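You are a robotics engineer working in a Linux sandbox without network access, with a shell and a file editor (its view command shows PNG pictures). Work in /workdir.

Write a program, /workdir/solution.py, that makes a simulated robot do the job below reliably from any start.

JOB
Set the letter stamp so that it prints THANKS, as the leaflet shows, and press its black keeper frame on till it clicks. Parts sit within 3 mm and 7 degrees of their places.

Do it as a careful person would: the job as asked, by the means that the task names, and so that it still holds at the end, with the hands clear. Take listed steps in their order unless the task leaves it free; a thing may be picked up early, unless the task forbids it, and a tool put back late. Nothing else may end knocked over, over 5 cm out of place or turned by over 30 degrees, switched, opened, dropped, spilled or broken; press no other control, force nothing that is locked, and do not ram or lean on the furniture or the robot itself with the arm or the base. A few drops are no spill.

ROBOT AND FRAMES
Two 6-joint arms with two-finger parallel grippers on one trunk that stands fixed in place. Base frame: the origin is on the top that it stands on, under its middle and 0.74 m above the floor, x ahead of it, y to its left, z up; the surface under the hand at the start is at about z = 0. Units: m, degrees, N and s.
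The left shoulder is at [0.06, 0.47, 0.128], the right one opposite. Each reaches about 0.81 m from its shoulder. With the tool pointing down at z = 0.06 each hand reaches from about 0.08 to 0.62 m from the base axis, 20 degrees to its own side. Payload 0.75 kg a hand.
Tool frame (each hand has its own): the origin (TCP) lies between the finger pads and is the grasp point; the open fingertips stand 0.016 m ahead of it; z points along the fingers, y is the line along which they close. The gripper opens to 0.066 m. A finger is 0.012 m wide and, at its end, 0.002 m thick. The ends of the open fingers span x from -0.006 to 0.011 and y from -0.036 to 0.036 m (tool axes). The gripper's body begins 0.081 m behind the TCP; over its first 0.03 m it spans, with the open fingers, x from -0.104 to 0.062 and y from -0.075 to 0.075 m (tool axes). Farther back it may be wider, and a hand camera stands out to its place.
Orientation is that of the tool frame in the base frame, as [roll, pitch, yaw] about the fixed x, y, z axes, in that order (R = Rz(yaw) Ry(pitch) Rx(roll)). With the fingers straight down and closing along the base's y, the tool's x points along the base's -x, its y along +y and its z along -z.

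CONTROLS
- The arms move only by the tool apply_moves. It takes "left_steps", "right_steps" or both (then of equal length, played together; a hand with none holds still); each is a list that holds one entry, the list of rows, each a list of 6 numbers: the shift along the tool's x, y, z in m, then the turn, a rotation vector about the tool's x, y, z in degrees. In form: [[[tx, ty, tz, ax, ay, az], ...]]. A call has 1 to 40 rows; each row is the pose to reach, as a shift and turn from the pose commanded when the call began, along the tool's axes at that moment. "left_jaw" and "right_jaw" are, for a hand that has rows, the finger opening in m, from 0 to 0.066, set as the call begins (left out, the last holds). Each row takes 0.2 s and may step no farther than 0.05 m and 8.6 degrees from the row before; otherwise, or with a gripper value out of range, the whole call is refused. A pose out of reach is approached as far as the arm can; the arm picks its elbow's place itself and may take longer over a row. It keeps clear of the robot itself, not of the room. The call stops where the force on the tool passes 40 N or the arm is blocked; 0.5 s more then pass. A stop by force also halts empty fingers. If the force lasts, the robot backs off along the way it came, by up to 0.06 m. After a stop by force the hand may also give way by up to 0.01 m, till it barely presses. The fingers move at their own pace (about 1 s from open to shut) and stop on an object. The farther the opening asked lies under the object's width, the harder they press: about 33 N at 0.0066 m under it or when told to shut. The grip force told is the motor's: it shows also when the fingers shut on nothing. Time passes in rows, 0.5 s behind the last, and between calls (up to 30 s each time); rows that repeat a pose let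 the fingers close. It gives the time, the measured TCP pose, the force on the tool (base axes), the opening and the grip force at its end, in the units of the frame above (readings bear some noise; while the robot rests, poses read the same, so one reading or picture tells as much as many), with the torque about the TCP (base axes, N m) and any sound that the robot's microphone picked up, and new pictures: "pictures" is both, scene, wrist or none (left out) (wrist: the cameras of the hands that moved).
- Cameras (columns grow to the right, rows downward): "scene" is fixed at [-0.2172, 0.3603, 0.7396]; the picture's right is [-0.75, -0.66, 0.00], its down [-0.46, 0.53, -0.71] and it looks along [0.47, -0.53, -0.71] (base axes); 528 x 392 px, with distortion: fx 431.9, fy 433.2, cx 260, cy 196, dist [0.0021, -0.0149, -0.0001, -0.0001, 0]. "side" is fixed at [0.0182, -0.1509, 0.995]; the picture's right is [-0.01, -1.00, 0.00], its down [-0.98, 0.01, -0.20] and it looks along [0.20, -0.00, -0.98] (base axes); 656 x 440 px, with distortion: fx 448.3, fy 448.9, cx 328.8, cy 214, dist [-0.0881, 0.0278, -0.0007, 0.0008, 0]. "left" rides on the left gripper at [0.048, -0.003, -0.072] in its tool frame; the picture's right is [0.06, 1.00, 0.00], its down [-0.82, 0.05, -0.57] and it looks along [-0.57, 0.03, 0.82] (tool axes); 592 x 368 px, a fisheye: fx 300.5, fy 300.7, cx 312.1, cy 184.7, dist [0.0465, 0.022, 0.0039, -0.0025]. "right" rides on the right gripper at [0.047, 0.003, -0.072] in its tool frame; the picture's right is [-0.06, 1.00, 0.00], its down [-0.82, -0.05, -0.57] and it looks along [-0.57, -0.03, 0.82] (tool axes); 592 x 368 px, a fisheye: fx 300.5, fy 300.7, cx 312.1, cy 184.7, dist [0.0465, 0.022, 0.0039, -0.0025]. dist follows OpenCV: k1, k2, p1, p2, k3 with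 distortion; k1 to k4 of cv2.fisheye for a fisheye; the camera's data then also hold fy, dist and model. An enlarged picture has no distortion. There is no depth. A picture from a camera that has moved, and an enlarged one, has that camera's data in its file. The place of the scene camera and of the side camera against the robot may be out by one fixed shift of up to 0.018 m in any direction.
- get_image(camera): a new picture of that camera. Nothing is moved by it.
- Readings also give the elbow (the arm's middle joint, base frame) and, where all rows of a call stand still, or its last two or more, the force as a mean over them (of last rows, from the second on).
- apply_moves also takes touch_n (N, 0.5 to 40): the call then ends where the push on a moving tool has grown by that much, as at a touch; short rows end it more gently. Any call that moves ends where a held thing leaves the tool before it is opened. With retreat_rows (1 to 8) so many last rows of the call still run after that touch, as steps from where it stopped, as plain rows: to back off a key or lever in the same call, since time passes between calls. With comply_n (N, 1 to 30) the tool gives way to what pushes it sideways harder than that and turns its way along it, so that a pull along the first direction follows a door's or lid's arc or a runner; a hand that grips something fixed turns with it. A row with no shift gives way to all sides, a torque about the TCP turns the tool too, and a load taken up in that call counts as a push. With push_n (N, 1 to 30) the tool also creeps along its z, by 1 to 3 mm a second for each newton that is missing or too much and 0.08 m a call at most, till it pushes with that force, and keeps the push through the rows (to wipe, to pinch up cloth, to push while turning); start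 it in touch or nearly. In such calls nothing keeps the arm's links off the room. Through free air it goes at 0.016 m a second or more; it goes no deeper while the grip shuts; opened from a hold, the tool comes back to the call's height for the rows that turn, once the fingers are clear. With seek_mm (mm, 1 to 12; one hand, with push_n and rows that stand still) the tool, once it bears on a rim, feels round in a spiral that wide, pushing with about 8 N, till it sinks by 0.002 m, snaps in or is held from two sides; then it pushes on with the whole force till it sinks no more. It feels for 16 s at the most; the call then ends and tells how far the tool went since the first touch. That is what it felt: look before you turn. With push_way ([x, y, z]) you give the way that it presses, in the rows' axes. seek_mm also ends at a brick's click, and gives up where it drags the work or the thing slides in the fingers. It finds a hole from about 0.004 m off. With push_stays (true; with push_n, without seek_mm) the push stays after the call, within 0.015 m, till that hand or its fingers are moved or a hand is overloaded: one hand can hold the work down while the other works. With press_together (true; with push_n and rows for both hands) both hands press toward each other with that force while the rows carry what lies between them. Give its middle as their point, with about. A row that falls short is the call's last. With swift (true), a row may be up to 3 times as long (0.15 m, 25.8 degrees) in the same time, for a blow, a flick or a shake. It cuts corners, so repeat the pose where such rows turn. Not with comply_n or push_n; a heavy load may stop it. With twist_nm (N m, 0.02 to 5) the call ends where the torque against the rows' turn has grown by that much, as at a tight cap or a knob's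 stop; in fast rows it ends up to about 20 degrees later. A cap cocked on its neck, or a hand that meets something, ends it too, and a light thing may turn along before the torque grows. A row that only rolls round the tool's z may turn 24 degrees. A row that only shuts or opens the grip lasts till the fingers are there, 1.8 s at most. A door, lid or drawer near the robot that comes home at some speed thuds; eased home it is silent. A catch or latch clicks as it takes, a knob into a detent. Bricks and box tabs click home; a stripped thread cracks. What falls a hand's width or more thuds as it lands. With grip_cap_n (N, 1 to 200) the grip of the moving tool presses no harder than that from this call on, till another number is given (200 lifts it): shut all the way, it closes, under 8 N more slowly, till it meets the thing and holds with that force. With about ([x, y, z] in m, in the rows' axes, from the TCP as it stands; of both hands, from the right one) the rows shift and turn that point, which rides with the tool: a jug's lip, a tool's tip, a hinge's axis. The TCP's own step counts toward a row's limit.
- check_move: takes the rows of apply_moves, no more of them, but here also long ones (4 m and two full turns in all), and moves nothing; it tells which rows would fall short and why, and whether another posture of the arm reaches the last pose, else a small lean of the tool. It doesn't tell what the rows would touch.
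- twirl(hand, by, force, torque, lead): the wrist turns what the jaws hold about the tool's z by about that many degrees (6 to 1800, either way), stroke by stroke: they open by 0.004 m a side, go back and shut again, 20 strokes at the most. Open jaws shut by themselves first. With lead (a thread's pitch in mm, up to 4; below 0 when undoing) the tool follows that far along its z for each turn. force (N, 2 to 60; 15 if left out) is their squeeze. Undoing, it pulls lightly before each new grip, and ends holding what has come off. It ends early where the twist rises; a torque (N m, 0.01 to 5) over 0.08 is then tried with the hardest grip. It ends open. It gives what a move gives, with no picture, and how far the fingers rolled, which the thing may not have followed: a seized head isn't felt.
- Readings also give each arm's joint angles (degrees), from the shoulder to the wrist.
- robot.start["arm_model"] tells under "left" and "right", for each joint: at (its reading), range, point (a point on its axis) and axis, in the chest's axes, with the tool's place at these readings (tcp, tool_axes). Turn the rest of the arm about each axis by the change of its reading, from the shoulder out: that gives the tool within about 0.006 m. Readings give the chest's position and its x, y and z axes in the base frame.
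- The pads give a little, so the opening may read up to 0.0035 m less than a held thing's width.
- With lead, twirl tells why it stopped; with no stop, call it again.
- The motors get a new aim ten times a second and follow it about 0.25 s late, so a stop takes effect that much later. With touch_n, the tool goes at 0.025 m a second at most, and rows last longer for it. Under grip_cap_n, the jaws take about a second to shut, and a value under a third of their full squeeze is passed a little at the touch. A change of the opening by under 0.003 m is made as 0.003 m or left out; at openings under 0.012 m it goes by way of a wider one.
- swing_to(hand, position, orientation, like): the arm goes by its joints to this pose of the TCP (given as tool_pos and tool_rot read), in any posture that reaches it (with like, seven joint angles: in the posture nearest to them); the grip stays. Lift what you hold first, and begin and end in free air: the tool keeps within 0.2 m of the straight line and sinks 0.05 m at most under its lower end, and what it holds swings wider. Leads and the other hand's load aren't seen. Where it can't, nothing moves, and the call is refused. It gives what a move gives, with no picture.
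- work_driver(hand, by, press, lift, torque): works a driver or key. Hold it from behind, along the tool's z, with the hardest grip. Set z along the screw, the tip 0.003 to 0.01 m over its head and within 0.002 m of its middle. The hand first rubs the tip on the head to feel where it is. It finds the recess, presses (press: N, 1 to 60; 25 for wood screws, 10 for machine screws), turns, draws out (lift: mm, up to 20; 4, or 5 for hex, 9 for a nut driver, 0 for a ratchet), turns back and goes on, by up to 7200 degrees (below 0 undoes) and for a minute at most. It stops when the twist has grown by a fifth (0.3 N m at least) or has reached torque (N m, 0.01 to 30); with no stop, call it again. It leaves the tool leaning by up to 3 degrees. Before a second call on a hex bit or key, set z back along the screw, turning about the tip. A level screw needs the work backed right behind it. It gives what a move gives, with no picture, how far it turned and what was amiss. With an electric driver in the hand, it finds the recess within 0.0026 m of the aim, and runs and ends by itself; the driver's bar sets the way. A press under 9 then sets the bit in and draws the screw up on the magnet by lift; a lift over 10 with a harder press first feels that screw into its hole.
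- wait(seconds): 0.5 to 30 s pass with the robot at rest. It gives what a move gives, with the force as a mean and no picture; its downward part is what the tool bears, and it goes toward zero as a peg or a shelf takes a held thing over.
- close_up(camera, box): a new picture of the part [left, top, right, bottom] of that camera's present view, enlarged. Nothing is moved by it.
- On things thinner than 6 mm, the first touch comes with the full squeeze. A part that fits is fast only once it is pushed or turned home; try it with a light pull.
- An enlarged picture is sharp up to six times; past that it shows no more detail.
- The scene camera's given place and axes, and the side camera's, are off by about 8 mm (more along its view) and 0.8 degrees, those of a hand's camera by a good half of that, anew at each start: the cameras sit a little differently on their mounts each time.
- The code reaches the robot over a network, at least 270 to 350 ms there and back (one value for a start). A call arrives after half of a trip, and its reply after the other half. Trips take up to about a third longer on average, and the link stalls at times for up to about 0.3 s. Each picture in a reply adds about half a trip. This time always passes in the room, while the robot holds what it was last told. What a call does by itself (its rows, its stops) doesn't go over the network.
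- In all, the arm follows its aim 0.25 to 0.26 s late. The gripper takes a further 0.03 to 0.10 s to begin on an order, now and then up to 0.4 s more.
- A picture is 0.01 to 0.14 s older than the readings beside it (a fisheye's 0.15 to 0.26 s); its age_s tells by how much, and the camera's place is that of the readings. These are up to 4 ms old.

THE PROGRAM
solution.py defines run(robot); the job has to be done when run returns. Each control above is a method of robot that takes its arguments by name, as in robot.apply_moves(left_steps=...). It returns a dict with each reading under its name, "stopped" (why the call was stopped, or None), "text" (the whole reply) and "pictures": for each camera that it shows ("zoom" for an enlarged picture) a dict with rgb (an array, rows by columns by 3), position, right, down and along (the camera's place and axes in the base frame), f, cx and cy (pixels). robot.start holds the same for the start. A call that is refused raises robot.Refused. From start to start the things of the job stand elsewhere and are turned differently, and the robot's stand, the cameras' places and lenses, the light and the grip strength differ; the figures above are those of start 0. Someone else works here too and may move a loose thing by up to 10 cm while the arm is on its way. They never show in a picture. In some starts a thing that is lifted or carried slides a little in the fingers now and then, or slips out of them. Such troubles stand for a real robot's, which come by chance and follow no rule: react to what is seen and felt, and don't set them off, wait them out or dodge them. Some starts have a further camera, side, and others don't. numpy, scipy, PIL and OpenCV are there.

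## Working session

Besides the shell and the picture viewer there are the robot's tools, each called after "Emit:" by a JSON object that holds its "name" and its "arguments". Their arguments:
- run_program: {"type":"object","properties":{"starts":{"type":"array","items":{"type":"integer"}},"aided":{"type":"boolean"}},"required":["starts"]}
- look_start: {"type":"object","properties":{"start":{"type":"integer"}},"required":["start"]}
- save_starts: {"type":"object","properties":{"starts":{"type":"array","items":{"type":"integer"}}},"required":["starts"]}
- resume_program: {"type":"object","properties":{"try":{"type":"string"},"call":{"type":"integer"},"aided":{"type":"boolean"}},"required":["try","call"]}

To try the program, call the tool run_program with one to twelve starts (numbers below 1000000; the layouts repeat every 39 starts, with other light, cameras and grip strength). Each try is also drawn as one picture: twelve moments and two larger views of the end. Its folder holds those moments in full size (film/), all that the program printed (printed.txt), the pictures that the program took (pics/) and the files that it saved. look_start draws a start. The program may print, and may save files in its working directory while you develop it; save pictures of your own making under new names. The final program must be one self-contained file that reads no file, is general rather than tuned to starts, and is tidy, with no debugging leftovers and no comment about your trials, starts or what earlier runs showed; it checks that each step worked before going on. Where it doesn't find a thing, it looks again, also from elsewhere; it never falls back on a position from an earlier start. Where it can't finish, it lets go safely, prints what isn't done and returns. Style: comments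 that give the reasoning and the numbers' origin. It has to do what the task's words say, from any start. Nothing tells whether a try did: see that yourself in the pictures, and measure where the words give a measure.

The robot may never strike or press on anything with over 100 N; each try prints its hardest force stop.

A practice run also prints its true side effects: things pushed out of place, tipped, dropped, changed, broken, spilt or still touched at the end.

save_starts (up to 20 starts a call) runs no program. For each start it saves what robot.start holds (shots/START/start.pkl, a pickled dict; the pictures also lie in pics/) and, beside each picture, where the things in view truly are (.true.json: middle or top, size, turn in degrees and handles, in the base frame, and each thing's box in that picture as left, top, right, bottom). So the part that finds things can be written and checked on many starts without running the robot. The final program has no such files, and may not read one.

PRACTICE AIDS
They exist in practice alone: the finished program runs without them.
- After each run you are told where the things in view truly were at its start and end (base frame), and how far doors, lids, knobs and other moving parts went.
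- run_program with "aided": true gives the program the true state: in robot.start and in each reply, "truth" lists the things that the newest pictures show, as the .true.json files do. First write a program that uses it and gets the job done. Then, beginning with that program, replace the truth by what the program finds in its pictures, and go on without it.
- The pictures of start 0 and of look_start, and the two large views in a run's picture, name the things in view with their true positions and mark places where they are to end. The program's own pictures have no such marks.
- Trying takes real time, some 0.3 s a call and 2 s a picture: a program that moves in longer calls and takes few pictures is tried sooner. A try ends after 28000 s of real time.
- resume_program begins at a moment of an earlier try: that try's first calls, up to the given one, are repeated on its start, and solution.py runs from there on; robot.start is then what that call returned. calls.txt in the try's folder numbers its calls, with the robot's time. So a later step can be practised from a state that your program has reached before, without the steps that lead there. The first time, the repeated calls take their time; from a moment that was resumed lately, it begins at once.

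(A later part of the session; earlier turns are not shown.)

```bash
cd /workdir; ls; ls dev src; wc -l src/*.py
```

```text
__pycache__
dev
pics
runs
shots
solution.py
src
start0
dev:
an4.py
an5.py
an6.py
base.py
c1.py
c2.py
cmpfit.py
colstat.py
core.py
cov.py
d1.py
e1.py
e2.py
e3.py
e4.py
ed.py
final.py
fing.py
fing2.py
fitlog
fits.py
holds.py
holds2.py
holds3.py
holds4.py
holds5.py
holds6.py
holds7.py
holds8.py
lay.py
lay.txt
let.py
lm.py
logs.py
lstat.py
m1.png
m2.png
m_block.py
m_block2.py
m_mount.py
map.py
mc.py
mc2.py
meas.py
mk.sh
mont.py
patches.pkl
pics.py
pl.py
plot.py
reach.py
rec.py
refit.py
replay.py
src_021
src_030
src_033
sv.py
svall.py
sym.py
sym2.py
t.py
t2.py
truth.py

src:
10_geom.py
20_shapes.py
30_sight.py
40_belief.py
50_search.py
55_fallen.py
60_room.py
65_arm.py
68_plan.py
70_job.py
  139 src/10_geom.py
  180 src/20_shapes.py
  148 src/30_sight.py
  163 src/40_belief.py
  177 src/50_search.py
   81 src/55_fallen.py
  134 src/60_room.py
  160 src/65_arm.py
  121 src/68_plan.py
  547 src/70_job.py
 1850 total
```

```bash
cd /workdir; cat src/70_job.py
```

```text
# ---------------------------------------------------------------- the job

class Unfinished(Exception):
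    """The job can't be carried on."""


# Hand poses (x, y, lean in degrees) for the survey. The fingers leave a strip 0.11 m wide of each
# picture clear, so the strips lie 0.08 m apart; the hands lean to see the middle, which is far from both.
SURVEY = {"left": [(0.29, 0.07, -14), (0.21, 0.10, -3), (0.32, 0.15, 6), (0.22, 0.20, 15), (0.30, 0.29, 15)],
          "right": [(0.29, -0.35, 15), (0.23, -0.27, 15), (0.32, -0.19, 15), (0.21, -0.13, 10), (0.32, -0.09, -2), (0.22, -0.05, -12)]}
WIDE_OPEN = 0.066
MOST_LEGS = 7         # of a thing's way; a block on its head needs five at worst
MOST_SETBACKS = 12    # in one step

# How a thing goes in: its heights over the seat when just clear and when 4.5 mm past where it could catch, how far
# out from its middle it must fit, and how near it is lined up there. A block's chamfer takes up 1.8 mm; the
# keeper's windows clear each block by 1 mm, less the block's own 0.3 mm of play.
Entry = namedtuple("Entry", "clear entered arm play")
ENTRY = dict.fromkeys(WORD, Entry(12 * MM, 4.5 * MM, 14 * MM, 1.1 * MM))
ENTRY["keeper"] = Entry(21.5 * MM, 14.5 * MM, 55 * MM, 0.65 * MM)


def looking_down(hand, x, y, lean=0.0, z=0.25):
    return pose(x, y, z, -np.sign(SHOULDER[hand][1]) * 90 * DEG, lean * DEG) @ DOWN


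def strip_of(T):
    """The y of the clear strip that a hand camera sees from the tool pose T."""
    camera = T @ CAMERA["right"]
    ray = camera[:3, :3] @ [0, -0.4, 1]
    return camera[1, 3] - ray[1] / ray[2] * camera[2, 3]


PARKING = {"left": looking_down("left", 0.30, 0.38), "right": looking_down("right", 0.32, -0.38)}


def levelled(T, z):
    return pose(T[0, 3], T[1, 3], z, yaw_of(T))


def apart(T, other):
    """How far two poses differ; a turn counts by the way that it moves a point 40 mm out."""
    return norm(to_twist(inverse(T) @ other) * np.repeat([1, 0.04], 3))


def nearest(poses, T):
    return min(poses, key=lambda other: apart(T, other))


class Job:
    def __init__(self, robot):
        self.robot, self.belief = robot, Belief()
        self.arms = {hand: Arm(robot, self.belief, hand) for hand in HANDS}
        self.clutter = np.zeros(TABLE.grid.shape[:2], np.float32)
        self.to_do = ["survey", *WORD, "keeper", "click"]

    def obstacles(self, *without):
        return Obstacles(self.belief, self.clutter, without)

    # ---- finding things

    def survey(self):
        views = []
        for other, hand in (HANDS, HANDS[::-1]):
            self.arms[other].travel([PARKING[other]])
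            arm = self.arms[hand]
            for place in SURVEY[hand]:
                arm.travel([looking_down(hand, *place)], WIDE_OPEN)
                views.append(arm.look())
        self.read_survey(views)
        for name in [*WORD, "keeper", "mount"]:
            if name not in self.belief.things:
                self.search(name)
                self.clutter = survey_clutter(self.belief, views)      # it had been taken for clutter

    def read_survey(self, views):
        belief = self.belief
        for _ in range(2):      # the second time round, the arms' errors are known from the start
            belief.start_over()
            for view in views:
                belief.moved(view.hand, view.joints, view.width)
                belief.observe(view, view.hand)
                self.note_letters(view)
        for name in ("mount", "keeper"):
            self.note_bar(views, name)
        for arm in self.arms.values():
            arm.read(arm.reply)
        self.clutter = survey_clutter(belief, views)

    def note_letters(self, view, wanted=None):
        """Follow up the loose blocks in a view; gives their letters. One that is far from its place has been moved."""
        belief, noted = self.belief, []
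        for likeness, letter, seen in find_letters(belief, view):
            T = belief.camera(view) @ seen
            clutter = self.clutter[TABLE.index(T[:3, 3])]
            if letter in (*noted, *belief.fallen) or belief.carrier(letter) or clutter > TALL_CLUTTER:
                continue
            known = letter in belief.things
            if known and letter in SAME_UPSIDE_DOWN and T[:3, 0] @ belief.pose(letter)[:3, 0] < 0:
                seen = seen @ pose(yaw=np.pi)
            if not known or belief.bearing(view, letter, seen).surprise > TOO_SURPRISING:
                taken = any(norm(belief.pose(other)[:2, 3] - T[:2, 3]) < 0.015 for other in belief.things if other != letter)
                if likeness < (SURE if taken else MAYBE if letter == wanted and clutter <= LOW_CLUTTER else SURE if known else LIKELY):
                    continue
                if known:debug("moved", letter, T[:2, 3].round(3), "%.2f" % likeness)
                self.found(letter, belief.camera(view) @ seen, spread_of(60, 0.1, 0.1, 10))
            belief.absorb(view, letter, belief.bearing(view, letter, seen))
            noted.append(letter)
        return noted

    def note_bar(self, views, name):
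        """Look for the mount or the keeper in some views; gives whether it is there."""
        belief, T = self.belief, find_bar(self.belief, views, name)
        if T is None:
            return False
        if name in belief.things:
            T = nearest([T, T @ pose(yaw=np.pi)], belief.pose(name))
        self.found(name, T, spread_of(6, 0.3, 0.1, 2) if name == "mount" else spread_of(6, 6, 3, 2))
        if not any([belief.observe(view, name, least=0.45) for view in views]):
            return False
        if name == "keeper":
            self.note_rest(views)
        debug("bar", name, (T := belief.pose(name))[:3, 3].round(4), "%.1f" % (lean_of(T) / DEG), quiet=abs(T[2, 3] - KEEPER_REST * (name == "keeper")) < 3 * MM)
        return True

    def note_rest(self, views):
        """The keeper's height and tilt show poorly from above. It lies flat on its cradle or
        on the table, unless it has fallen on something; then it is looked at from all sides."""
        belief, T = self.belief, self.belief.pose("keeper")
        bottom = min((0, KEEPER_REST), key=lambda z: abs(T[2, 3] - z))
        if abs(T[2, 3] - bottom) < 6 * MM and lean_of(T) < 4 * DEG:
            self.found("keeper", levelled(T, bottom), spread_of(4, 0.3, 0.1, 1))
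            for view in views:
                belief.observe(view, "keeper")
            return
        views = [view for _, view in self.views_round(T[:3, 3])]
        for slack in (1, 0.3):
            self.found("keeper", belief.pose("keeper"), spread_of(6, 10, 12, 3) * slack)
            for view in views:
                belief.loosen("keeper", spread_of(1, 2, 2, 0.5) * slack ** 2)
                belief.observe(view, "keeper", least=0.5)
                debug("rest", belief.pose("keeper")[:3, 3].round(4), belief.pose("keeper")[2, :2].round(2), quiet=True)

    def found(self, name, T, spread):
        self.belief.place(name, T, spread)
        self.clutter[(grown(heights_of(self.belief, [name]), 0.03) > 0) & (self.clutter <= LOW_CLUTTER)] = 0

    def search(self, name, fallen=False):
        """Look for a thing from the survey's places, those near where it was first, then from others between them.
        A block that may have fallen is sought by its colour, since its letter may not show."""
        belief, views = self.belief, []
        belief.fallen.discard(name)
        was = belief.pose(name)[:3, 3] if name in belief.things else np.zeros(3)
        for shift in ((0, 0, 0), (0.03, 0.04, -0.03)):
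            places = [(hand, pose(*np.multiply(shift, [1, -np.sign(place[1]), 1])) @ looking_down(hand, *place))
                      for hand in HANDS for place in SURVEY[hand]]
            for hand, T in sorted(places, key=lambda p: (p[0] != ("left" if was[1] > 0.05 else "right"), abs(strip_of(p[1]) - was[1]))):
                arm = self.call_up(hand)
                self.travel(arm, T, None if arm.held else WIDE_OPEN)
                views.append(arm.look())
                there = name in self.note_letters(views[-1], None if fallen else name)
                if name not in WORD:
                    there = self.note_bar(views, name)
                elif fallen:
                    place = belief.pose(name)[:2, 3] if there else find_colour(belief, views[-1], self.clutter, name)
                    there = place is not None and self.note_fallen(name, place)
                if there:
                    return
            fallen = not fallen
        raise Unfinished(f"{name} can't be found")

    def views_round(self, place):
        """Look at a place from all sides, or from as near to that as the hand can get; gives the arm and each view."""
        arm = self.call_up("left" if place[1] > 0 else "right")
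        for angle in np.arange(6) * 60 * DEG:
            obstacles = self.obstacles()
            for x in np.linspace(place[0], 0.25, 6):      # the arms have most room at x = 0.25
                T = looking_down(arm.hand, x + 0.07 * np.cos(angle), 0)
                T[1, 3] += place[1] + 0.05 * np.sin(angle) - strip_of(T)
                if obstacles.strain(arm.hand, T, WIDE_OPEN) < np.inf:
                    self.travel(arm, T, None if arm.held else WIDE_OPEN)
                    view = arm.look()
                    self.note_letters(view)
                    yield arm, view
                    break

    def look_round(self, name):
        """See how much room there truly is round a thing, as the survey errs on the safe side."""
        clutter = self.clutter
        for _, view in self.views_round(self.belief.pose(name)[:3, 3]):
            clutter = carved(clutter, self.belief, view)
        self.clutter = np.minimum(self.clutter, grown(clutter, 0.008))

    def note_fallen(self, name, place):
        """Find how the block lies whose colour or letter has shown at a place; gives whether it is there."""
        belief, views, patches = self.belief, [], []
        belief.fallen.add(name)
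        belief.place(name, pose(*place), spread_of(10, 10, 90, 90))
        for arm, view in self.views_round(place):
            closer = arm.look_closer(view, name)
            patch = coloured(closer.smooth, table_colour(belief, view, self.clutter), name)
            views.append(view)
            if patch.sum() * (belief.camera(view)[2, 3] / closer.lens["f"] / MM) ** 2 > SMALLEST_PATCH:
                patches.append((closer, patch))
        T, overlap = fit_colour(belief, patches) if len(patches) > 1 else (None, 0)
        debug("fallen", name, len(patches), "%.2f" % overlap, overlap and (apply(T, BLOCK_MIDDLE).round(4), T[:3, 2].round(2)))
        # A lying block overlaps its patches by 0.87 and more. An upright one shows little colour, but its letter.
        upright = fit_faces(belief, views, name) if overlap < 0.85 else None
        if upright is None and overlap < 0.5:
            belief.fallen.discard(name)
            return False
        T = T if upright is None else upright
        if upright is not None:debug("upright", T[:3, 3].round(4))
        on_table = lowest(T) < 6 * MM
        self.found(name, raised(T, -lowest(T) * on_table), spread_of(2, 2, 3, 3))
        if on_table and T[2, 2] > np.cos(15 * DEG):
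            self.stand(name)
        return True

    def stand(self, name):
        """Take a thing to stand on the table where it is."""
        self.belief.fallen.discard(name)
        self.belief.place(name, levelled(self.belief.pose(name), 0), spread_of(4, 0.1, 0.1, 4))

    def see_mount(self, view):
        """Fit the mount in a view. It is light, so a touch may have shifted it by some millimetres."""
        if not self.belief.observe(view, "mount", least=0.5):
            self.belief.loosen("mount", spread_of(3, 0, 0, 2))
            if not self.belief.observe(view, "mount"):
                raise Lost("mount")

    def locate(self, arm, name):
        """Fit a thing that should lie under the hand."""
        belief, view = self.belief, arm.look()
        before = belief.pose(name)
        noted = self.note_letters(view)
        if apart(before, belief.pose(name)) > 0.015:
            raise Setback(f"{name} has been moved")
        if name in belief.fallen:
            view = arm.look_closer(view, name)
        if not belief.observe(view, name, least=0.5 if name in belief.fallen else 0.6):
            raise Lost(name, fallen=name in (*noted, *belief.fallen))
        if name in WORD and name not in belief.fallen and not shows_letter(view, belief.seen_from(view, name), name):
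            raise Lost(name)

    # ---- carrying things

    def travel(self, arm, goal, jaw=None):
        carried = [hand_points(max(round(arm.width, 3), jaw or 0))]
        for name in arm.held:
            carried += [apply(inverse(arm.pose) @ self.belief.pose(name), corners) for corners in SHAPES[name].corners]
        corners = self.obstacles().route(arm.hand, arm.pose, goal, np.vstack(carried))
        if corners is None:
            raise Setback("no clear way")
        arm.travel(corners, jaw)

    def call_up(self, hand):
        """The arm of that hand, with the other one out of its way."""
        for other in self.arms.values():
            if other.hand != hand and norm(other.pose[:3, 3] - PARKING[other.hand][:3, 3]) > 0.05:
                self.travel(other, PARKING[other.hand])
        return self.arms[hand]

    def pick_up(self, arm, name, grasp):
        belief = self.belief
        over = at_height(belief.pose(name) @ grasp.pose, TRAVEL_HEIGHT)
        blind = over[2, 0] < -np.sin(25 * DEG)      # leaning so, the camera doesn't see what is straight under the fingers
        self.travel(arm, at_height(over @ pose(z=-0.08 * blind), TRAVEL_HEIGHT), grasp.width + SPARE)
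        self.locate(arm, name)
        if blind:
            self.travel(arm, over)
        goal = belief.pose(name) @ grasp.pose
        arm.settle(goal, goal[2, 3] + 0.025, 1.3 * MM)
        if arm.pose[2, 3] > goal[2, 3] + 5 * MM:
            raise Setback(f"the fingers came down on something over {name}")
        arm.grip(0)
        least = 11 * MM if name in belief.fallen else grasp.width - 4 * MM      # a fallen block may turn as it is gripped
        if not least < arm.width < grasp.width + 2 * MM:
            closed = arm.width
            arm.grip(grasp.width + SPARE)
            raise Setback(f"the fingers closed to {closed / MM:.0f} mm on {name}")
        # Closing, the fingers draw the thing to their middle and square it.
        in_hand = inverse(grasp.pose)
        in_hand[[0, 2], 3] = (inverse(arm.pose) @ belief.pose(name))[[0, 2], 3]
        belief.place(name, arm.pose @ in_hand, spread_of(1.5, 1.5, 2.5, 1.5), arm.hand)
        arm.grasp = grasp._replace(width=arm.width + MM) if name in belief.fallen else grasp
        arm.rise(0.02)

    def check_hold(self, arm, name):
        """Find how a thing sits in the fingers; gives the hand's view."""
        belief, view = self.belief, arm.look()
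        if arm.width < arm.grasp.width - 4 * MM:
            raise Lost(name)
        if name in belief.fallen:      # it is only to be set down, and is looked at anew there
            return view
        before = belief.pose(name)
        if not belief.observe_held(arm.look_closer(view, name), name):
            raise Askew(name)
        slide = to_twist(inverse(before) @ belief.pose(name))
        debug("slide", (slide / [MM, MM, MM, DEG, DEG, DEG]).round(1), quiet=norm(slide[:3]) < 2 * MM and norm(slide[3:]) < 2 * DEG)
        if norm(slide[:2]) > 4 * MM or norm(slide[3:]) > 4 * DEG:      # enough to call for another posture
            raise Setback(f"{name} has slid in the fingers")
        return view

    def hold_on(self, arm, name):
        """The tool's pose in the frame of the thing that it holds."""
        return inverse(self.belief.pose(name)) @ arm.pose

    def tool_for(self, arm, name, target):
        return target @ self.hold_on(arm, name)

    def set_down(self, arm, name, stop):
        self.travel(arm, at_height(self.tool_for(arm, name, stop), TRAVEL_HEIGHT))
        self.note_letters(self.check_hold(arm, name))
        if not lies_free(self.obstacles(name), name, stop):
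            raise Setback(f"something lies where {name} was to be set down")
        self.let_go(arm, name, stop)

    def let_go(self, arm, name, stop):
        goal = raised(self.tool_for(arm, name, stop), overhang(self.hold_on(arm, name)))
        arm.settle(raised(goal, 4 * MM), goal[2, 3] + 0.035, 3 * MM)
        arm.rise(goal[2, 3] - arm.pose[2, 3] - 0.5 * MM)
        arm.grip(arm.grasp.width + SPARE)
        if stop[2, 2] > 0.99:
            self.stand(name)
        else:
            self.belief.place(name, stop, spread_of(4, 1, 3, 3))
        arm.rise(0.03)

    # ---- putting the stamp together

    def offset(self, name, seat):
        """The twist from a seat (mount's frame) to the thing that belongs there."""
        return to_twist(inverse(self.belief.pose("mount") @ seat) @ self.belief.pose(name))

    def line_up(self, arm, name, seat):
        """Bring a held thing right over its seat, seeing both in one picture."""
        belief, entry = self.belief, ENTRY[name]

        def goal():
            return self.tool_for(arm, name, raised(belief.pose("mount") @ seat, entry.clear))

        over = at_height(goal(), TRAVEL_HEIGHT)
        if name == "keeper":      # from straight above, it hides the mount
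            beside = [pose(*belief.pose("mount")[:3, 1] * side) @ over for side in (-0.055, 0.055)]
            over = min(beside, key=lambda T: self.obstacles().strain(arm.hand, T, arm.grasp.width))
        self.travel(arm, over)
        self.see_mount(self.check_hold(arm, name))
        for _ in range(4):
            ends = apply(inverse(arm.pose) @ belief.pose(name), [(-entry.arm, 0, 0), (entry.arm, 0, 0)])
            arm.settle(goal(), goal()[2, 3] + 0.025, 0.7 * entry.play, ends)
            self.see_mount(self.check_hold(arm, name))
            debug("miss %.1f" % (arm.miss(goal(), ends) / MM), (self.offset(name, seat) / [MM, MM, MM, DEG, DEG, DEG]).round(1), quiet=True)
            if arm.miss(goal(), ends) < entry.play:
                return

    def enter(self, arm, name, seat):
        """Lower a thing that is lined up past where it could catch; gives whether it went in."""
        entered = ENTRY[name].entered
        arm.rise(entered - self.offset(name, seat)[2], step=0.003)
        debug("entered", (self.offset(name, seat) / [MM, MM, MM, DEG, DEG, DEG]).round(1), quiet=True)
        if self.offset(name, seat)[2] > entered + 2 * MM:
            arm.press(3, 6)      # more than the joints' friction, too little to harm
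            caught = self.offset(name, seat)[2] > entered + 2 * MM
            debug("nudged", (self.offset(name, seat) / [MM, MM, MM, DEG, DEG, DEG]).round(1))
            arm.press(0)
            if caught:
                return False
        if name == "keeper":      # caught at one end, it tips in the fingers while the hand goes on down
            self.check_hold(arm, name)
            debug("seen", (self.offset(name, seat) / [MM, MM, MM, DEG, DEG, DEG]).round(1), quiet=True)
            return self.offset(name, seat)[2] + ENTRY[name].arm * abs(self.offset(name, seat)[4]) < entered + 3 * MM
        return True

    def seat(self, arm, name, seat):
        self.line_up(arm, name, seat)
        self.belief.loosen("mount", spread_of(1.5, 0, 0, 1))      # it is light, and what goes in may drag it
        if not self.enter(arm, name, seat):
            arm.rise(0.02)
            raise Setback(f"{name} did not go in")
        arm.rise(overhang(self.hold_on(arm, name)) - ENTRY[name].entered, step=0.003)
        debug("down", (self.offset(name, seat) / [MM, MM, MM, DEG, DEG, DEG]).round(1), quiet=True)
        arm.grip(arm.grasp.width + SPARE)
        self.belief.place(name, self.belief.pose("mount") @ seat, spread_of(0.5, 3, 3, 1), "mount")
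        arm.rise(0.03)

    def check_seated(self, arm, name):
        """Look whether a thing that was let go on the mount sits in its place; if not, it counts as loose."""
        belief, view = self.belief, arm.look()
        self.see_mount(view)
        seat = nearest(seats_of(np.eye(4), name), inverse(belief.pose("mount")) @ belief.pose(name))
        closer = arm.look_closer(view, name)
        seen = belief.observe(closer, name)
        off = self.offset(name, seat)
        debug("after", seen, (off / [MM, MM, MM, DEG, DEG, DEG]).round(1), quiet=seen and abs(off[2]) < 2 * MM)
        # Caught on a pocket's rim, a block stands 9 mm high or leans by 20 degrees and more.
        if seen and off[2] < 4 * MM and norm(off[3:]) < 6 * DEG:
            return belief.place(name, belief.pose("mount") @ seat, spread_of(0.2, 0.2, 0.2, 0.2), "mount")
        belief.place(name, raised(belief.pose("mount") @ seat, 5 * MM), spread_of(3, 6, 10, 5))
        if not belief.observe(closer, name):
            raise Lost(name, fallen=True)
        raise Setback(f"{name} does not sit right")

    def next_leg(self, name):
        belief, obstacles, hand = self.belief, self.obstacles(name), self.belief.carrier(name)
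        held = hand and [self.arms[hand].grasp._replace(cost=0, pose=self.hold_on(self.arms[hand], name))]
        if name in belief.fallen:
            return plan_righting(obstacles, name, belief.pose(name), held)
        grasps = held or strained(obstacles, belief.pose(name), GRASPS[name])
        leg = plan_carry(obstacles, name, grasps, seats_of(belief.pose("mount"), name))
        return best_leg(obstacles, held, free_stops(obstacles, name)) if held and leg is NO_WAY else leg

    def fit(self, name):
        """Carry a thing to its seat, from wherever it is by now."""
        belief, arm = self.belief, None
        for _ in range(MOST_LEGS):
            if belief.carrier(name) == "mount":
                return self.check_seated(arm or self.hover_over(name), name)
            leg = self.next_leg(name)
            for end in (name, "mount"):
                if leg is NO_WAY:
                    self.look_round(end)
                    leg = self.next_leg(name)
            if leg is NO_WAY:
                raise Unfinished(f"there is no way to bring {name} to its place")
            debug(name, leg.grasp.hand, "%.1f" % leg.cost, "" if leg.target[2, 3] > 14 * MM else leg.target[:3, 3], quiet=leg.cost < 2)
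            seat, arm = inverse(belief.pose("mount")) @ leg.target, self.call_up(leg.grasp.hand)
            if not arm.held:
                self.pick_up(arm, name, leg.grasp)
            if name not in belief.fallen and leg.target[2, 3] > 5 * MM:
                self.seat(arm, name, seat)
            else:
                self.set_down(arm, name, leg.target)
        raise Unfinished(f"{name} can't be brought nearer to its place")

    def hover_over(self, name):
        """An arm, brought to where it has a good view of a thing."""
        T = self.belief.pose(name)
        grasps = strained(self.obstacles(name), raised(T, 0.03), GRASPS[name])
        if not grasps:
            raise Unfinished(f"{name} is out of reach")
        arm = self.call_up(grasps[0].hand)
        self.travel(arm, raised(T @ grasps[0].pose, 0.03), grasps[0].width + SPARE)
        return arm

    def choose_direction(self):
        """The mount is the same from both ends, so the word begins at the end that is easier on the arms."""
        def cost(mount):
            return sum(min(20, plan_carry(obstacles, name, grasps, seats_of(mount, name)).cost) for name, obstacles, grasps in letters)
        letters = [(name, self.obstacles(name), strained(self.obstacles(name), self.belief.pose(name), GRASPS[name])) for name in WORD]
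        mount = self.belief.pose("mount")
        self.found("mount", min([mount, mount @ pose(yaw=np.pi)], key=cost), spread_of(3, 0.3, 0.1, 1))

    def clicked(self):
        return any(word in arm.heard for arm in self.arms.values() for word in ("snap", "click"))

    def click(self):
        """Press on the keeper, a little harder each time, till it is heard to snap."""
        belief = self.belief
        for presses in PRESSES:
            for press in [] if self.clicked() else strained(self.obstacles(), belief.pose("mount"), presses)[:1]:
                arm = self.call_up(press.hand)
                self.travel(arm, raised(belief.pose("mount") @ press.pose, 0.03), press.width + SPARE)
                self.see_mount(arm.look())
                goal = belief.pose("mount") @ press.pose
                arm.settle(goal, goal[2, 3] + 0.025, 1.3 * MM)
                arm.rise(goal[2, 3] - arm.pose[2, 3] - 5 * MM, step=0.003)
                force = 5
                # Push fits take up to 30 N; the reading includes friction, and the robot stops at 40 N.
                while arm.press(force - 2, force) < 33 and force < 50 and not self.clicked():
                    debug("press", force, arm.reply[arm.hand + "_ft_force"], "%.1f" % ((arm.pose[2, 3] - goal[2, 3]) / MM), quiet=True)
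                    force += 4
                debug("pressed", press.hand, press.pose[0, 3].round(3), force, arm.reply[arm.hand + "_ft_force"])
                arm.press(*np.linspace(force, 0, 4))
                arm.rise(0.04)
        if not self.clicked():
            raise Unfinished("the keeper would not click")

    # ---- the whole

    def recover(self, why):
        belief = self.belief
        for arm in self.arms.values():
            for name in arm.held:
                arm.grip(0)
                if arm.width < arm.grasp.width - 4 * MM:
                    belief.place(name, levelled(belief.pose(name), 0), spread_of(30, 0.1, 0.1, 30))
                    why = Lost(name, fallen=True)
                elif isinstance(why, Askew):
                    self.put_away(arm, name)
        if isinstance(why, Lost):
            self.search(why.name, why.fallen)

    def put_away(self, arm, name):
        """Set a held thing down on any free spot."""
        obstacles, grasp = self.obstacles(name), arm.grasp._replace(pose=self.hold_on(arm, name))
        leg = self.next_leg(name) if name in self.belief.fallen else best_leg(obstacles, [grasp], free_stops(obstacles, name))
        if leg is NO_WAY:
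            raise Unfinished(f"there is nowhere to set {name} down")
        self.travel(arm, at_height(leg.target @ grasp.pose, TRAVEL_HEIGHT))
        self.let_go(arm, name, leg.target)

    def do(self, step):
        if step == "survey":
            self.survey()
            self.choose_direction()
        elif step == "click":
            self.click()
        else:
            self.fit(step)

    def work(self):
        why, setbacks = None, 0
        while self.to_do:
            try:
                if why:
                    self.recover(why)
                self.do(self.to_do[0])
                self.to_do.pop(0)
                why, setbacks = None, 0
            except Setback as setback:
                print(f"{self.to_do[0]}: {setback}")
                why, setbacks = setback, setbacks + 1
                if setbacks > MOST_SETBACKS:
                    raise Unfinished(f"{self.to_do[0]} went wrong too often")

    def finish(self):
        """Set down whatever is still held, and take the hands well clear."""
        for arm in self.arms.values():
            for _ in range(3):
                with suppress(Setback, Unfinished):
                    for name in arm.held:
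                        self.put_away(arm, name)
            with suppress(Setback):
                self.travel(arm, PARKING[arm.hand])


def run(robot):
    job = Job(robot)
    try:
        job.work()
        print("The stamp is set and its keeper has clicked.")
    except Unfinished as why:
        print(f"Stopped, as {why}. Not done: {', '.join(job.to_do)}.")
    job.finish()
```

```bash
cd /workdir; cat src/10_geom.py src/20_shapes.py
```

```text
"""Set the letter stamp so that it prints THANKS, and press its keeper on.

A stamp prints mirrored, so the leaflet has the word run from right to left as seen from above:
first T, H and A, then N, K and S, then the keeper frame over them. The spare E and Y stay where they are.

The pockets leave under a millimetre of play, while the hands lie millimetres and degrees off their
readings. So everything goes by the hand cameras:

1. Both hands survey the table. The blocks are known by their letters, the mount and the keeper
   by their edges, and whatever else stands there becomes a height map to keep clear of.
2. Each thing is looked at again just before it is gripped, and carried to the mount; by way of
   a stop on the table if the other arm, or another grip, has to take over.
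3. Over the mount, the held thing and its seat are measured in one picture, so that the arm's errors
   cancel. It is lowered gently, let go, and looked at once more.
4. The keeper is pressed, harder each time, till it is heard to snap.

A thing that has been moved, has slid or has fallen is sought, stood up if need be, and taken anew.
"""
from collections import namedtuple
from contextlib import suppress
from functools import lru_cache

import cv2
import numpy as np
from scipy.spatial import ConvexHull
from scipy.spatial.transform import Rotation

MM = 1e-3
DEG = np.pi / 180
HANDS = ("right", "left")


# ---------------------------------------------------------------- poses (4 x 4)

def pose(x=0.0, y=0.0, z=0.0, yaw=0.0, pitch=0.0, roll=0.0):
    """A shift, then Rz(yaw) Ry(pitch) Rx(roll); metres and radians."""
    cy, sy, cp, sp, cr, sr = np.cos(yaw), np.sin(yaw), np.cos(pitch), np.sin(pitch), np.cos(roll), np.sin(roll)
    return np.array([[cy * cp, cy * sp * sr - sy * cr, cy * sp * cr + sy * sr, x],
                     [sy * cp, sy * sp * sr + cy * cr, sy * sp * cr - cy * sr, y],
                     [-sp, cp * sr, cp * cr, z],
                     [0.0, 0.0, 0.0, 1.0]])


def inverse(T):
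    out = np.eye(4)
    out[:3, :3] = T[:3, :3].T
    out[:3, 3] = -T[:3, :3].T @ T[:3, 3]
    return out


def apply(T, points):
    return np.asarray(points) @ T[:3, :3].T + T[:3, 3]


def from_twist(v):
    """The pose with shift v[:3] and rotation vector v[3:]."""
    T = np.eye(4)
    T[:3, :3] = cv2.Rodrigues(np.array(v[3:], float))[0]
    T[:3, 3] = v[:3]
    return T


def to_twist(T):
    return np.r_[T[:3, 3], Rotation.from_matrix(T[:3, :3]).as_rotvec()]


def raised(T, dz):
    return pose(z=dz) @ T


def at_height(T, z):
    return raised(T, z - T[2, 3])


def yaw_of(T):
    return np.arctan2(T[1, 0], T[0, 0])


def lean_of(T):
    """Angle between the pose's z axis and the vertical, either way up."""
    return np.arccos(min(1.0, abs(T[2, 2])))


def norm(v):
    return np.linalg.norm(v, axis=-1)


DOWN = pose(pitch=np.pi)      # fingers down, the hand camera looking along +x


# ---------------------------------------------------------------- the arms

# Link lengths and ranges as robot.start["arm_model"] gives them. Joints are counted
# here in one sense for both arms: base, shoulder, elbow, forearm roll, wrist, hand roll.
SHOULDER = {"left": np.array([0.06, 0.47, 0.128]), "right": np.array([0.06, -0.47, 0.128])}
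UPPER_ARM, ELBOW_OFFSET, FOREARM, HAND = 0.3, 0.0596, 0.3, 0.2
# The ranges less a margin for the friction lead. The elbow also stays clear of the
# stretched arm (11 degrees), where a millimetre of reach takes degrees of bend.
JOINT_MIN = np.array([-170, -100, 27, -80, 15, -171]) * DEG
JOINT_MAX = np.array([170, 66, 170, 80, 122, 171]) * DEG


def tool_pose(hand, q):
    upper = pose(*SHOULDER[hand], q[0], q[1])
    fore = upper @ pose(ELBOW_OFFSET, 0, UPPER_ARM, 0, q[2])
    return fore @ pose(0, 0, FOREARM, q[3], q[4]) @ pose(0, 0, HAND, q[5])


def joints_for(hand, T, least_bend=0.0):
    """Elbow-up joints for a tool pose; the arm is stretched toward one out of reach."""
    wrist = T[:3, 3] - HAND * T[:3, 2] - SHOULDER[hand]
    link, kink = np.hypot(UPPER_ARM, ELBOW_OFFSET), np.arctan2(ELBOW_OFFSET, UPPER_ARM)
    bend = np.arccos(np.clip((wrist @ wrist - link ** 2 - FOREARM ** 2) / (2 * link * FOREARM), -1, np.cos(least_bend)))
    base = np.arctan2(wrist[1], wrist[0])
    shoulder = (np.arctan2(np.hypot(wrist[0], wrist[1]), wrist[2]) - kink
                - np.arctan2(FOREARM * np.sin(bend), link + FOREARM * np.cos(bend)))
    M = pose(yaw=base, pitch=shoulder + bend + kink)[:3, :3].T @ T[:3, :3]
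    return np.array([base, shoulder, bend + kink, np.arctan2(M[1, 2], M[0, 2]),
                     np.arccos(np.clip(M[2, 2], -1, 1)), np.arctan2(M[2, 1], -M[2, 0])])


def path_between(hand, start, goal, step=0.025, turn=5 * DEG):
    """Tool poses from start to goal. The tool goes on an arc round the shoulder (a straight
    line over short ways) and turns as the joints do, so the hand roll never passes its end."""
    q0, q1 = joints_for(hand, start), joints_for(hand, goal)
    ends = np.array([start[:3, 3], goal[:3, 3]]) - SHOULDER[hand]
    polar = np.c_[np.arctan2(ends[:, 1], ends[:, 0]), norm(ends[:, :2]), ends[:, 2]]
    change = polar[1] - polar[0]
    length = norm(change * [polar[:, 1].max(), 1, 1])
    dq = q1 - q0
    swing = abs(dq[0] - dq[5]) + abs(dq[3]) + abs(dq[1] + dq[2] + dq[4])
    count = int(np.ceil(max(length / step, swing / turn, abs(dq[5]) / (1.5 * turn), 1)))
    poses = []
    for share in np.arange(1, count + 1) / count:
        angle, radius, height = polar[0] + share * change
        T = tool_pose(hand, q0 + share * dq)
        T[:3, 3] = SHOULDER[hand] + [radius * np.cos(angle), radius * np.sin(angle), height]
        poses.append(T)
    return poses


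# ---------------------------------------------------------------- shapes (given in millimetres)

FAR, NEAR = 1, -1


class Shape:
    """A thing in its own frame: points along its edges, and convex solids that hide what is behind."""

    def __init__(self):
        self.edges = np.zeros((0, 11))      # point, way along, way outward, contrast, side
        self.solids = []                    # the planes of each
        self.corners = []                   # and its corners

    def line(self, start, end, outward, contrast=0, gap=3.0, side=0):
        """contrast is 1 where the thing is brighter than what lies outward, -1 if darker, 0 if either.
        Some edges show only on the side that is FAR from the camera or NEAR it."""
        start, way = np.array(start, float), np.subtract(end, start)
        count = max(2, int(round(norm(way) / gap)))
        points = (start + (np.arange(count)[:, None] + 0.5) / count * way) * MM
        rest = np.r_[way / norm(way), np.divide(outward, norm(outward)), contrast, side]
        self.edges = np.vstack([self.edges, np.c_[points, np.tile(rest, (count, 1))]])

    def rim(self, x, length, width, z, corner=0.5, hole=False, **kind):
        """A level rectangle round (x, 0), without its rounded corners."""
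        a, b, out = length / 2, width / 2, -1 if hole else 1
        for s in (-1, 1):
            self.line((x - a + corner, s * b, z), (x + a - corner, s * b, z), (0, s * out, 0), **kind)
            self.line((x + s * a, corner - b, z), (x + s * a, b - corner, z), (s * out, 0, 0), **kind)

    def solid(self, corners):
        corners = np.array(corners) * MM
        planes = np.unique(ConvexHull(corners).equations.round(7), axis=0)
        self.solids.append(planes + [0, 0, 0, 0.05 * MM])      # a hair smaller, so its own edges show
        self.corners.append(corners)

    def box(self, x, y, length, width, bottom, top):
        self.solid([(x + a * length / 2, y + b * width / 2, z) for a in (-1, 1) for b in (-1, 1) for z in (bottom, top)])


# All sizes were measured in enlarged pictures. A block's letter has its top toward +y.
PLATE_TOP, BLOCK_TOP = 28.4 * MM, 30 * MM
MOUNT_TOP, POCKET_DEPTH = 25 * MM, 9 * MM
KEEPER_REST = 12 * MM         # the top of the cradle that it lies on at first
POCKETS = np.array([55, 33, 11, -11, -33, -55])

# The letters as seen from above, that is mirrored: strokes 2.4 mm wide within 10.8 x 14 mm.
STROKES = {
    "T": [[(-5, 5.8), (5, 5.8)], [(0, 6), (0, -7)]],
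    "H": [[(-4, 7), (-4, -7)], [(4, 7), (4, -7)], [(-4, 0), (4, 0)]],
    "A": [[(-4.2, -7), (0, 7), (4.2, -7)], [(-2.8, -2.8), (2.8, -2.8)]],
    "N": [[(-4.1, 7), (-4.1, -7), (4.1, 7), (4.1, -7)]],
    "K": [[(4, 7), (4, -7)], [(3, -0.5), (-4.2, 7)], [(1, 1.3), (-4.1, -7)]],
    "S": [[(-3.3, 4), (-1.9, 5.3), (0.2, 5.8), (2.4, 5.2), (3.9, 3), (3.2, 1.2), (1.7, 0.3), (-1.7, -0.3),
           (-3.2, -1.2), (-3.9, -3), (-2.4, -5.2), (-0.2, -5.8), (1.9, -5.3), (3.3, -4)]],
    "E": [[(-4.5, 5.8), (4, 5.8), (4, -5.8), (-4.5, -5.8)], [(4, 0), (-3, 0)]],
    "Y": [[(-4.1, 7), (0, -0.5), (4.1, 7)], [(0, 0), (0, -7)]],
}
WORD = "THANKS"               # in the leaflet's order; the first goes into the first of POCKETS
SAME_UPSIDE_DOWN = "HNS"


def ink(letter, stroke=2.4):
    """A letter drawn at ten pixels a millimetre round the middle of a square of 25 mm."""
    image = np.zeros((250, 250), np.uint8)
    cv2.polylines(image, [np.rint(np.array(s) * 10 + 125).astype(np.int32) for s in STROKES[letter]], False, 1, round(stroke * 10))
    return np.pad(image[55:196, 71:180], ((55, 54), (71, 70)))


def add_face(shape, letter, x=0.0, z=0.0):
    """The white plate of a block that stands at (x, 0, z), and the dark letter raised on it."""
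    shape.rim(x, 14, 18, z + 28.2, gap=1.5)
    shape.box(x, 0, 15, 19, z, z + 27.6)
    shape.box(x, 0, 14, 18, z + 27.6, z + 28.2)
    for contour in cv2.findContours(ink(letter), cv2.RETR_LIST, cv2.CHAIN_APPROX_NONE)[0]:
        corners = cv2.approxPolyDP(contour, 2, True)[:, 0] / 10 - (12.5 - x, 12.5)
        for start, end in zip(corners, np.roll(corners, -1, 0)):
            if norm(end - start) > 2.6:
                outward = (start[1] - end[1], end[0] - start[0], 0)
                for height, side in ((30, FAR), (28.4, NEAR)):
                    shape.line((*start, z + height), (*end, z + height), outward, contrast=-1, gap=2, side=side)


def block_shape(letter, close=False):
    """A block on its flange. The creases between its faces of one colour show only from close by."""
    shape = Shape()
    add_face(shape, letter)
    if close:
        shape.rim(0, 15, 19, 9, gap=2, corner=1.5, side=NEAR)
        shape.rim(0, 18, 22, 9, gap=2, side=NEAR)
    shape.rim(0, 18, 22, 9, gap=2, side=FAR)
    shape.rim(0, 18, 22, 2.6, gap=2)
    for a in (-1, 1):
        for b in (-1, 1):
            shape.line((9 * a, 11 * b, 3), (9 * a, 11 * b, 8.6), (a, b, 0), gap=2)
    shape.box(0, 0, 18, 22, 2.6, 9)
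    return shape


def fallen_shape():
    """A block that may be seen from any side and whose letter is yet to be read: flange, body and face."""
    shape = Shape()
    for length, width, bottom, top in ((18, 22, 2.6, 9), (15, 19, 9, 27.6)):
        shape.box(0, 0, length, width, bottom - 1.3 * (top == 9), top)
        for z in (bottom, top)[top > 9:]:
            shape.rim(0, length, width, z, gap=2)
        for a in (-0.5, 0.5):
            for b in (-0.5, 0.5):
                shape.line((length * a, width * b, bottom + 0.5), (length * a, width * b, top - 0.5), (a, b, 0), gap=2)
    shape.box(0, 0, 14, 18, 27.6, 28.4)
    return shape


@lru_cache(maxsize=None)
def mount_shape(letters=""):
    """The mount with some letters set. Their faces are all that shows of it through the keeper's windows."""
    shape = Shape()
    for letter in letters:
        add_face(shape, letter, POCKETS[WORD.index(letter)], (MOUNT_TOP - POCKET_DEPTH) / MM)
    shape.rim(0, 166, 42, 25, contrast=1, corner=6, gap=4)
    shape.rim(0, 166, 42, 0, corner=6, gap=8)
    for x in POCKETS:
        shape.rim(x, 18.6, 22.6, 25, contrast=1, hole=True)
    shape.box(0, 0, 166, 42, 0, 25)
    return shape


def keeper_shape():
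    shape = Shape()
    for z in (0, 6):
        shape.rim(0, 166, 42, z, corner=6, gap=5, side=FAR * (z > 0))
        for x in POCKETS:
            shape.rim(x, 17, 21, z, hole=True, gap=4, side=FAR * (z > 0))
    for s in (-1, 1):
        shape.box(0, s * 15.75, 166, 10.5, 0, 6)
        shape.box(s * 73.25, 0, 19.5, 42, 0, 6)
    for x in POCKETS[1:] + 11:
        shape.box(x, 0, 5, 42, 0, 6)
    return shape


SHAPES = {"mount": mount_shape(), "keeper": keeper_shape(), **{letter: block_shape(letter) for letter in STROKES}}
HELD = {**SHAPES, **{letter: block_shape(letter, close=True) for letter in WORD}}
FALLEN = fallen_shape()


PAD = np.array([4.5, 0, 11]) * MM                          # the middle of what the fingers touch, in the tool's frame
PADS = PAD + np.array([[0, -15, 0], [0, 15, 0]]) * MM      # and of each pad, opened for a block


@lru_cache(maxsize=None)
def fingers_shape(opening):
    """Both fingers in the tool's frame at an opening in millimetres, as the hand cameras show them."""
    shape = Shape()
    for s in (-1, 1):
        def at(x, y, z):
            return np.array([x, s * (opening / 2 + y), z])
        back, front = at(9.4, 2.2, 15.5), at(-0.3, 0, 15.5)
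        shape.line(back, at(16.9, 17.5, -21), (1, 0.5 * s, 0.5), contrast=-1)
        shape.line(front, at(-19.8, 5.4, -39), (-1, -s, 0), contrast=-1, gap=4)
        shape.line(at(6.5, 0, 15.5), at(0.7, 0, 15.5), (0, -s, 0.5), contrast=-1, gap=1)
        shape.solid([at(x, y, 15.4) for x in (-0.2, 9.3) for y in (0.1, 2.1)]
                    + [at(x, y, -60) for x, y in ((-27, 7.6), (-27, 33), (24, 7.6), (24, 33))])
        shape.solid([at(x, y, z) for x, z in ((0, -30), (15, -31), (24, -41), (36, -70), (-27, -70)) for y in (5, 35)])
    return shape


def camera_in_tool(hand):
    """A hand camera's nominal pose in its tool's frame."""
    s = 1 if hand == "right" else -1
    along = np.array([-0.574, -0.0345 * s, 0.818])
    down = np.cross(along, [-0.06 * s, 0.998, 0])
    axes = np.array([np.cross(down, along), down, along])
    T = pose(47.5 * MM, 2.5 * s * MM, -71.5 * MM)
    T[:3, :3] = (axes / norm(axes)[:, None]).T
    return T


CAMERA = {hand: camera_in_tool(hand) for hand in HANDS}
```

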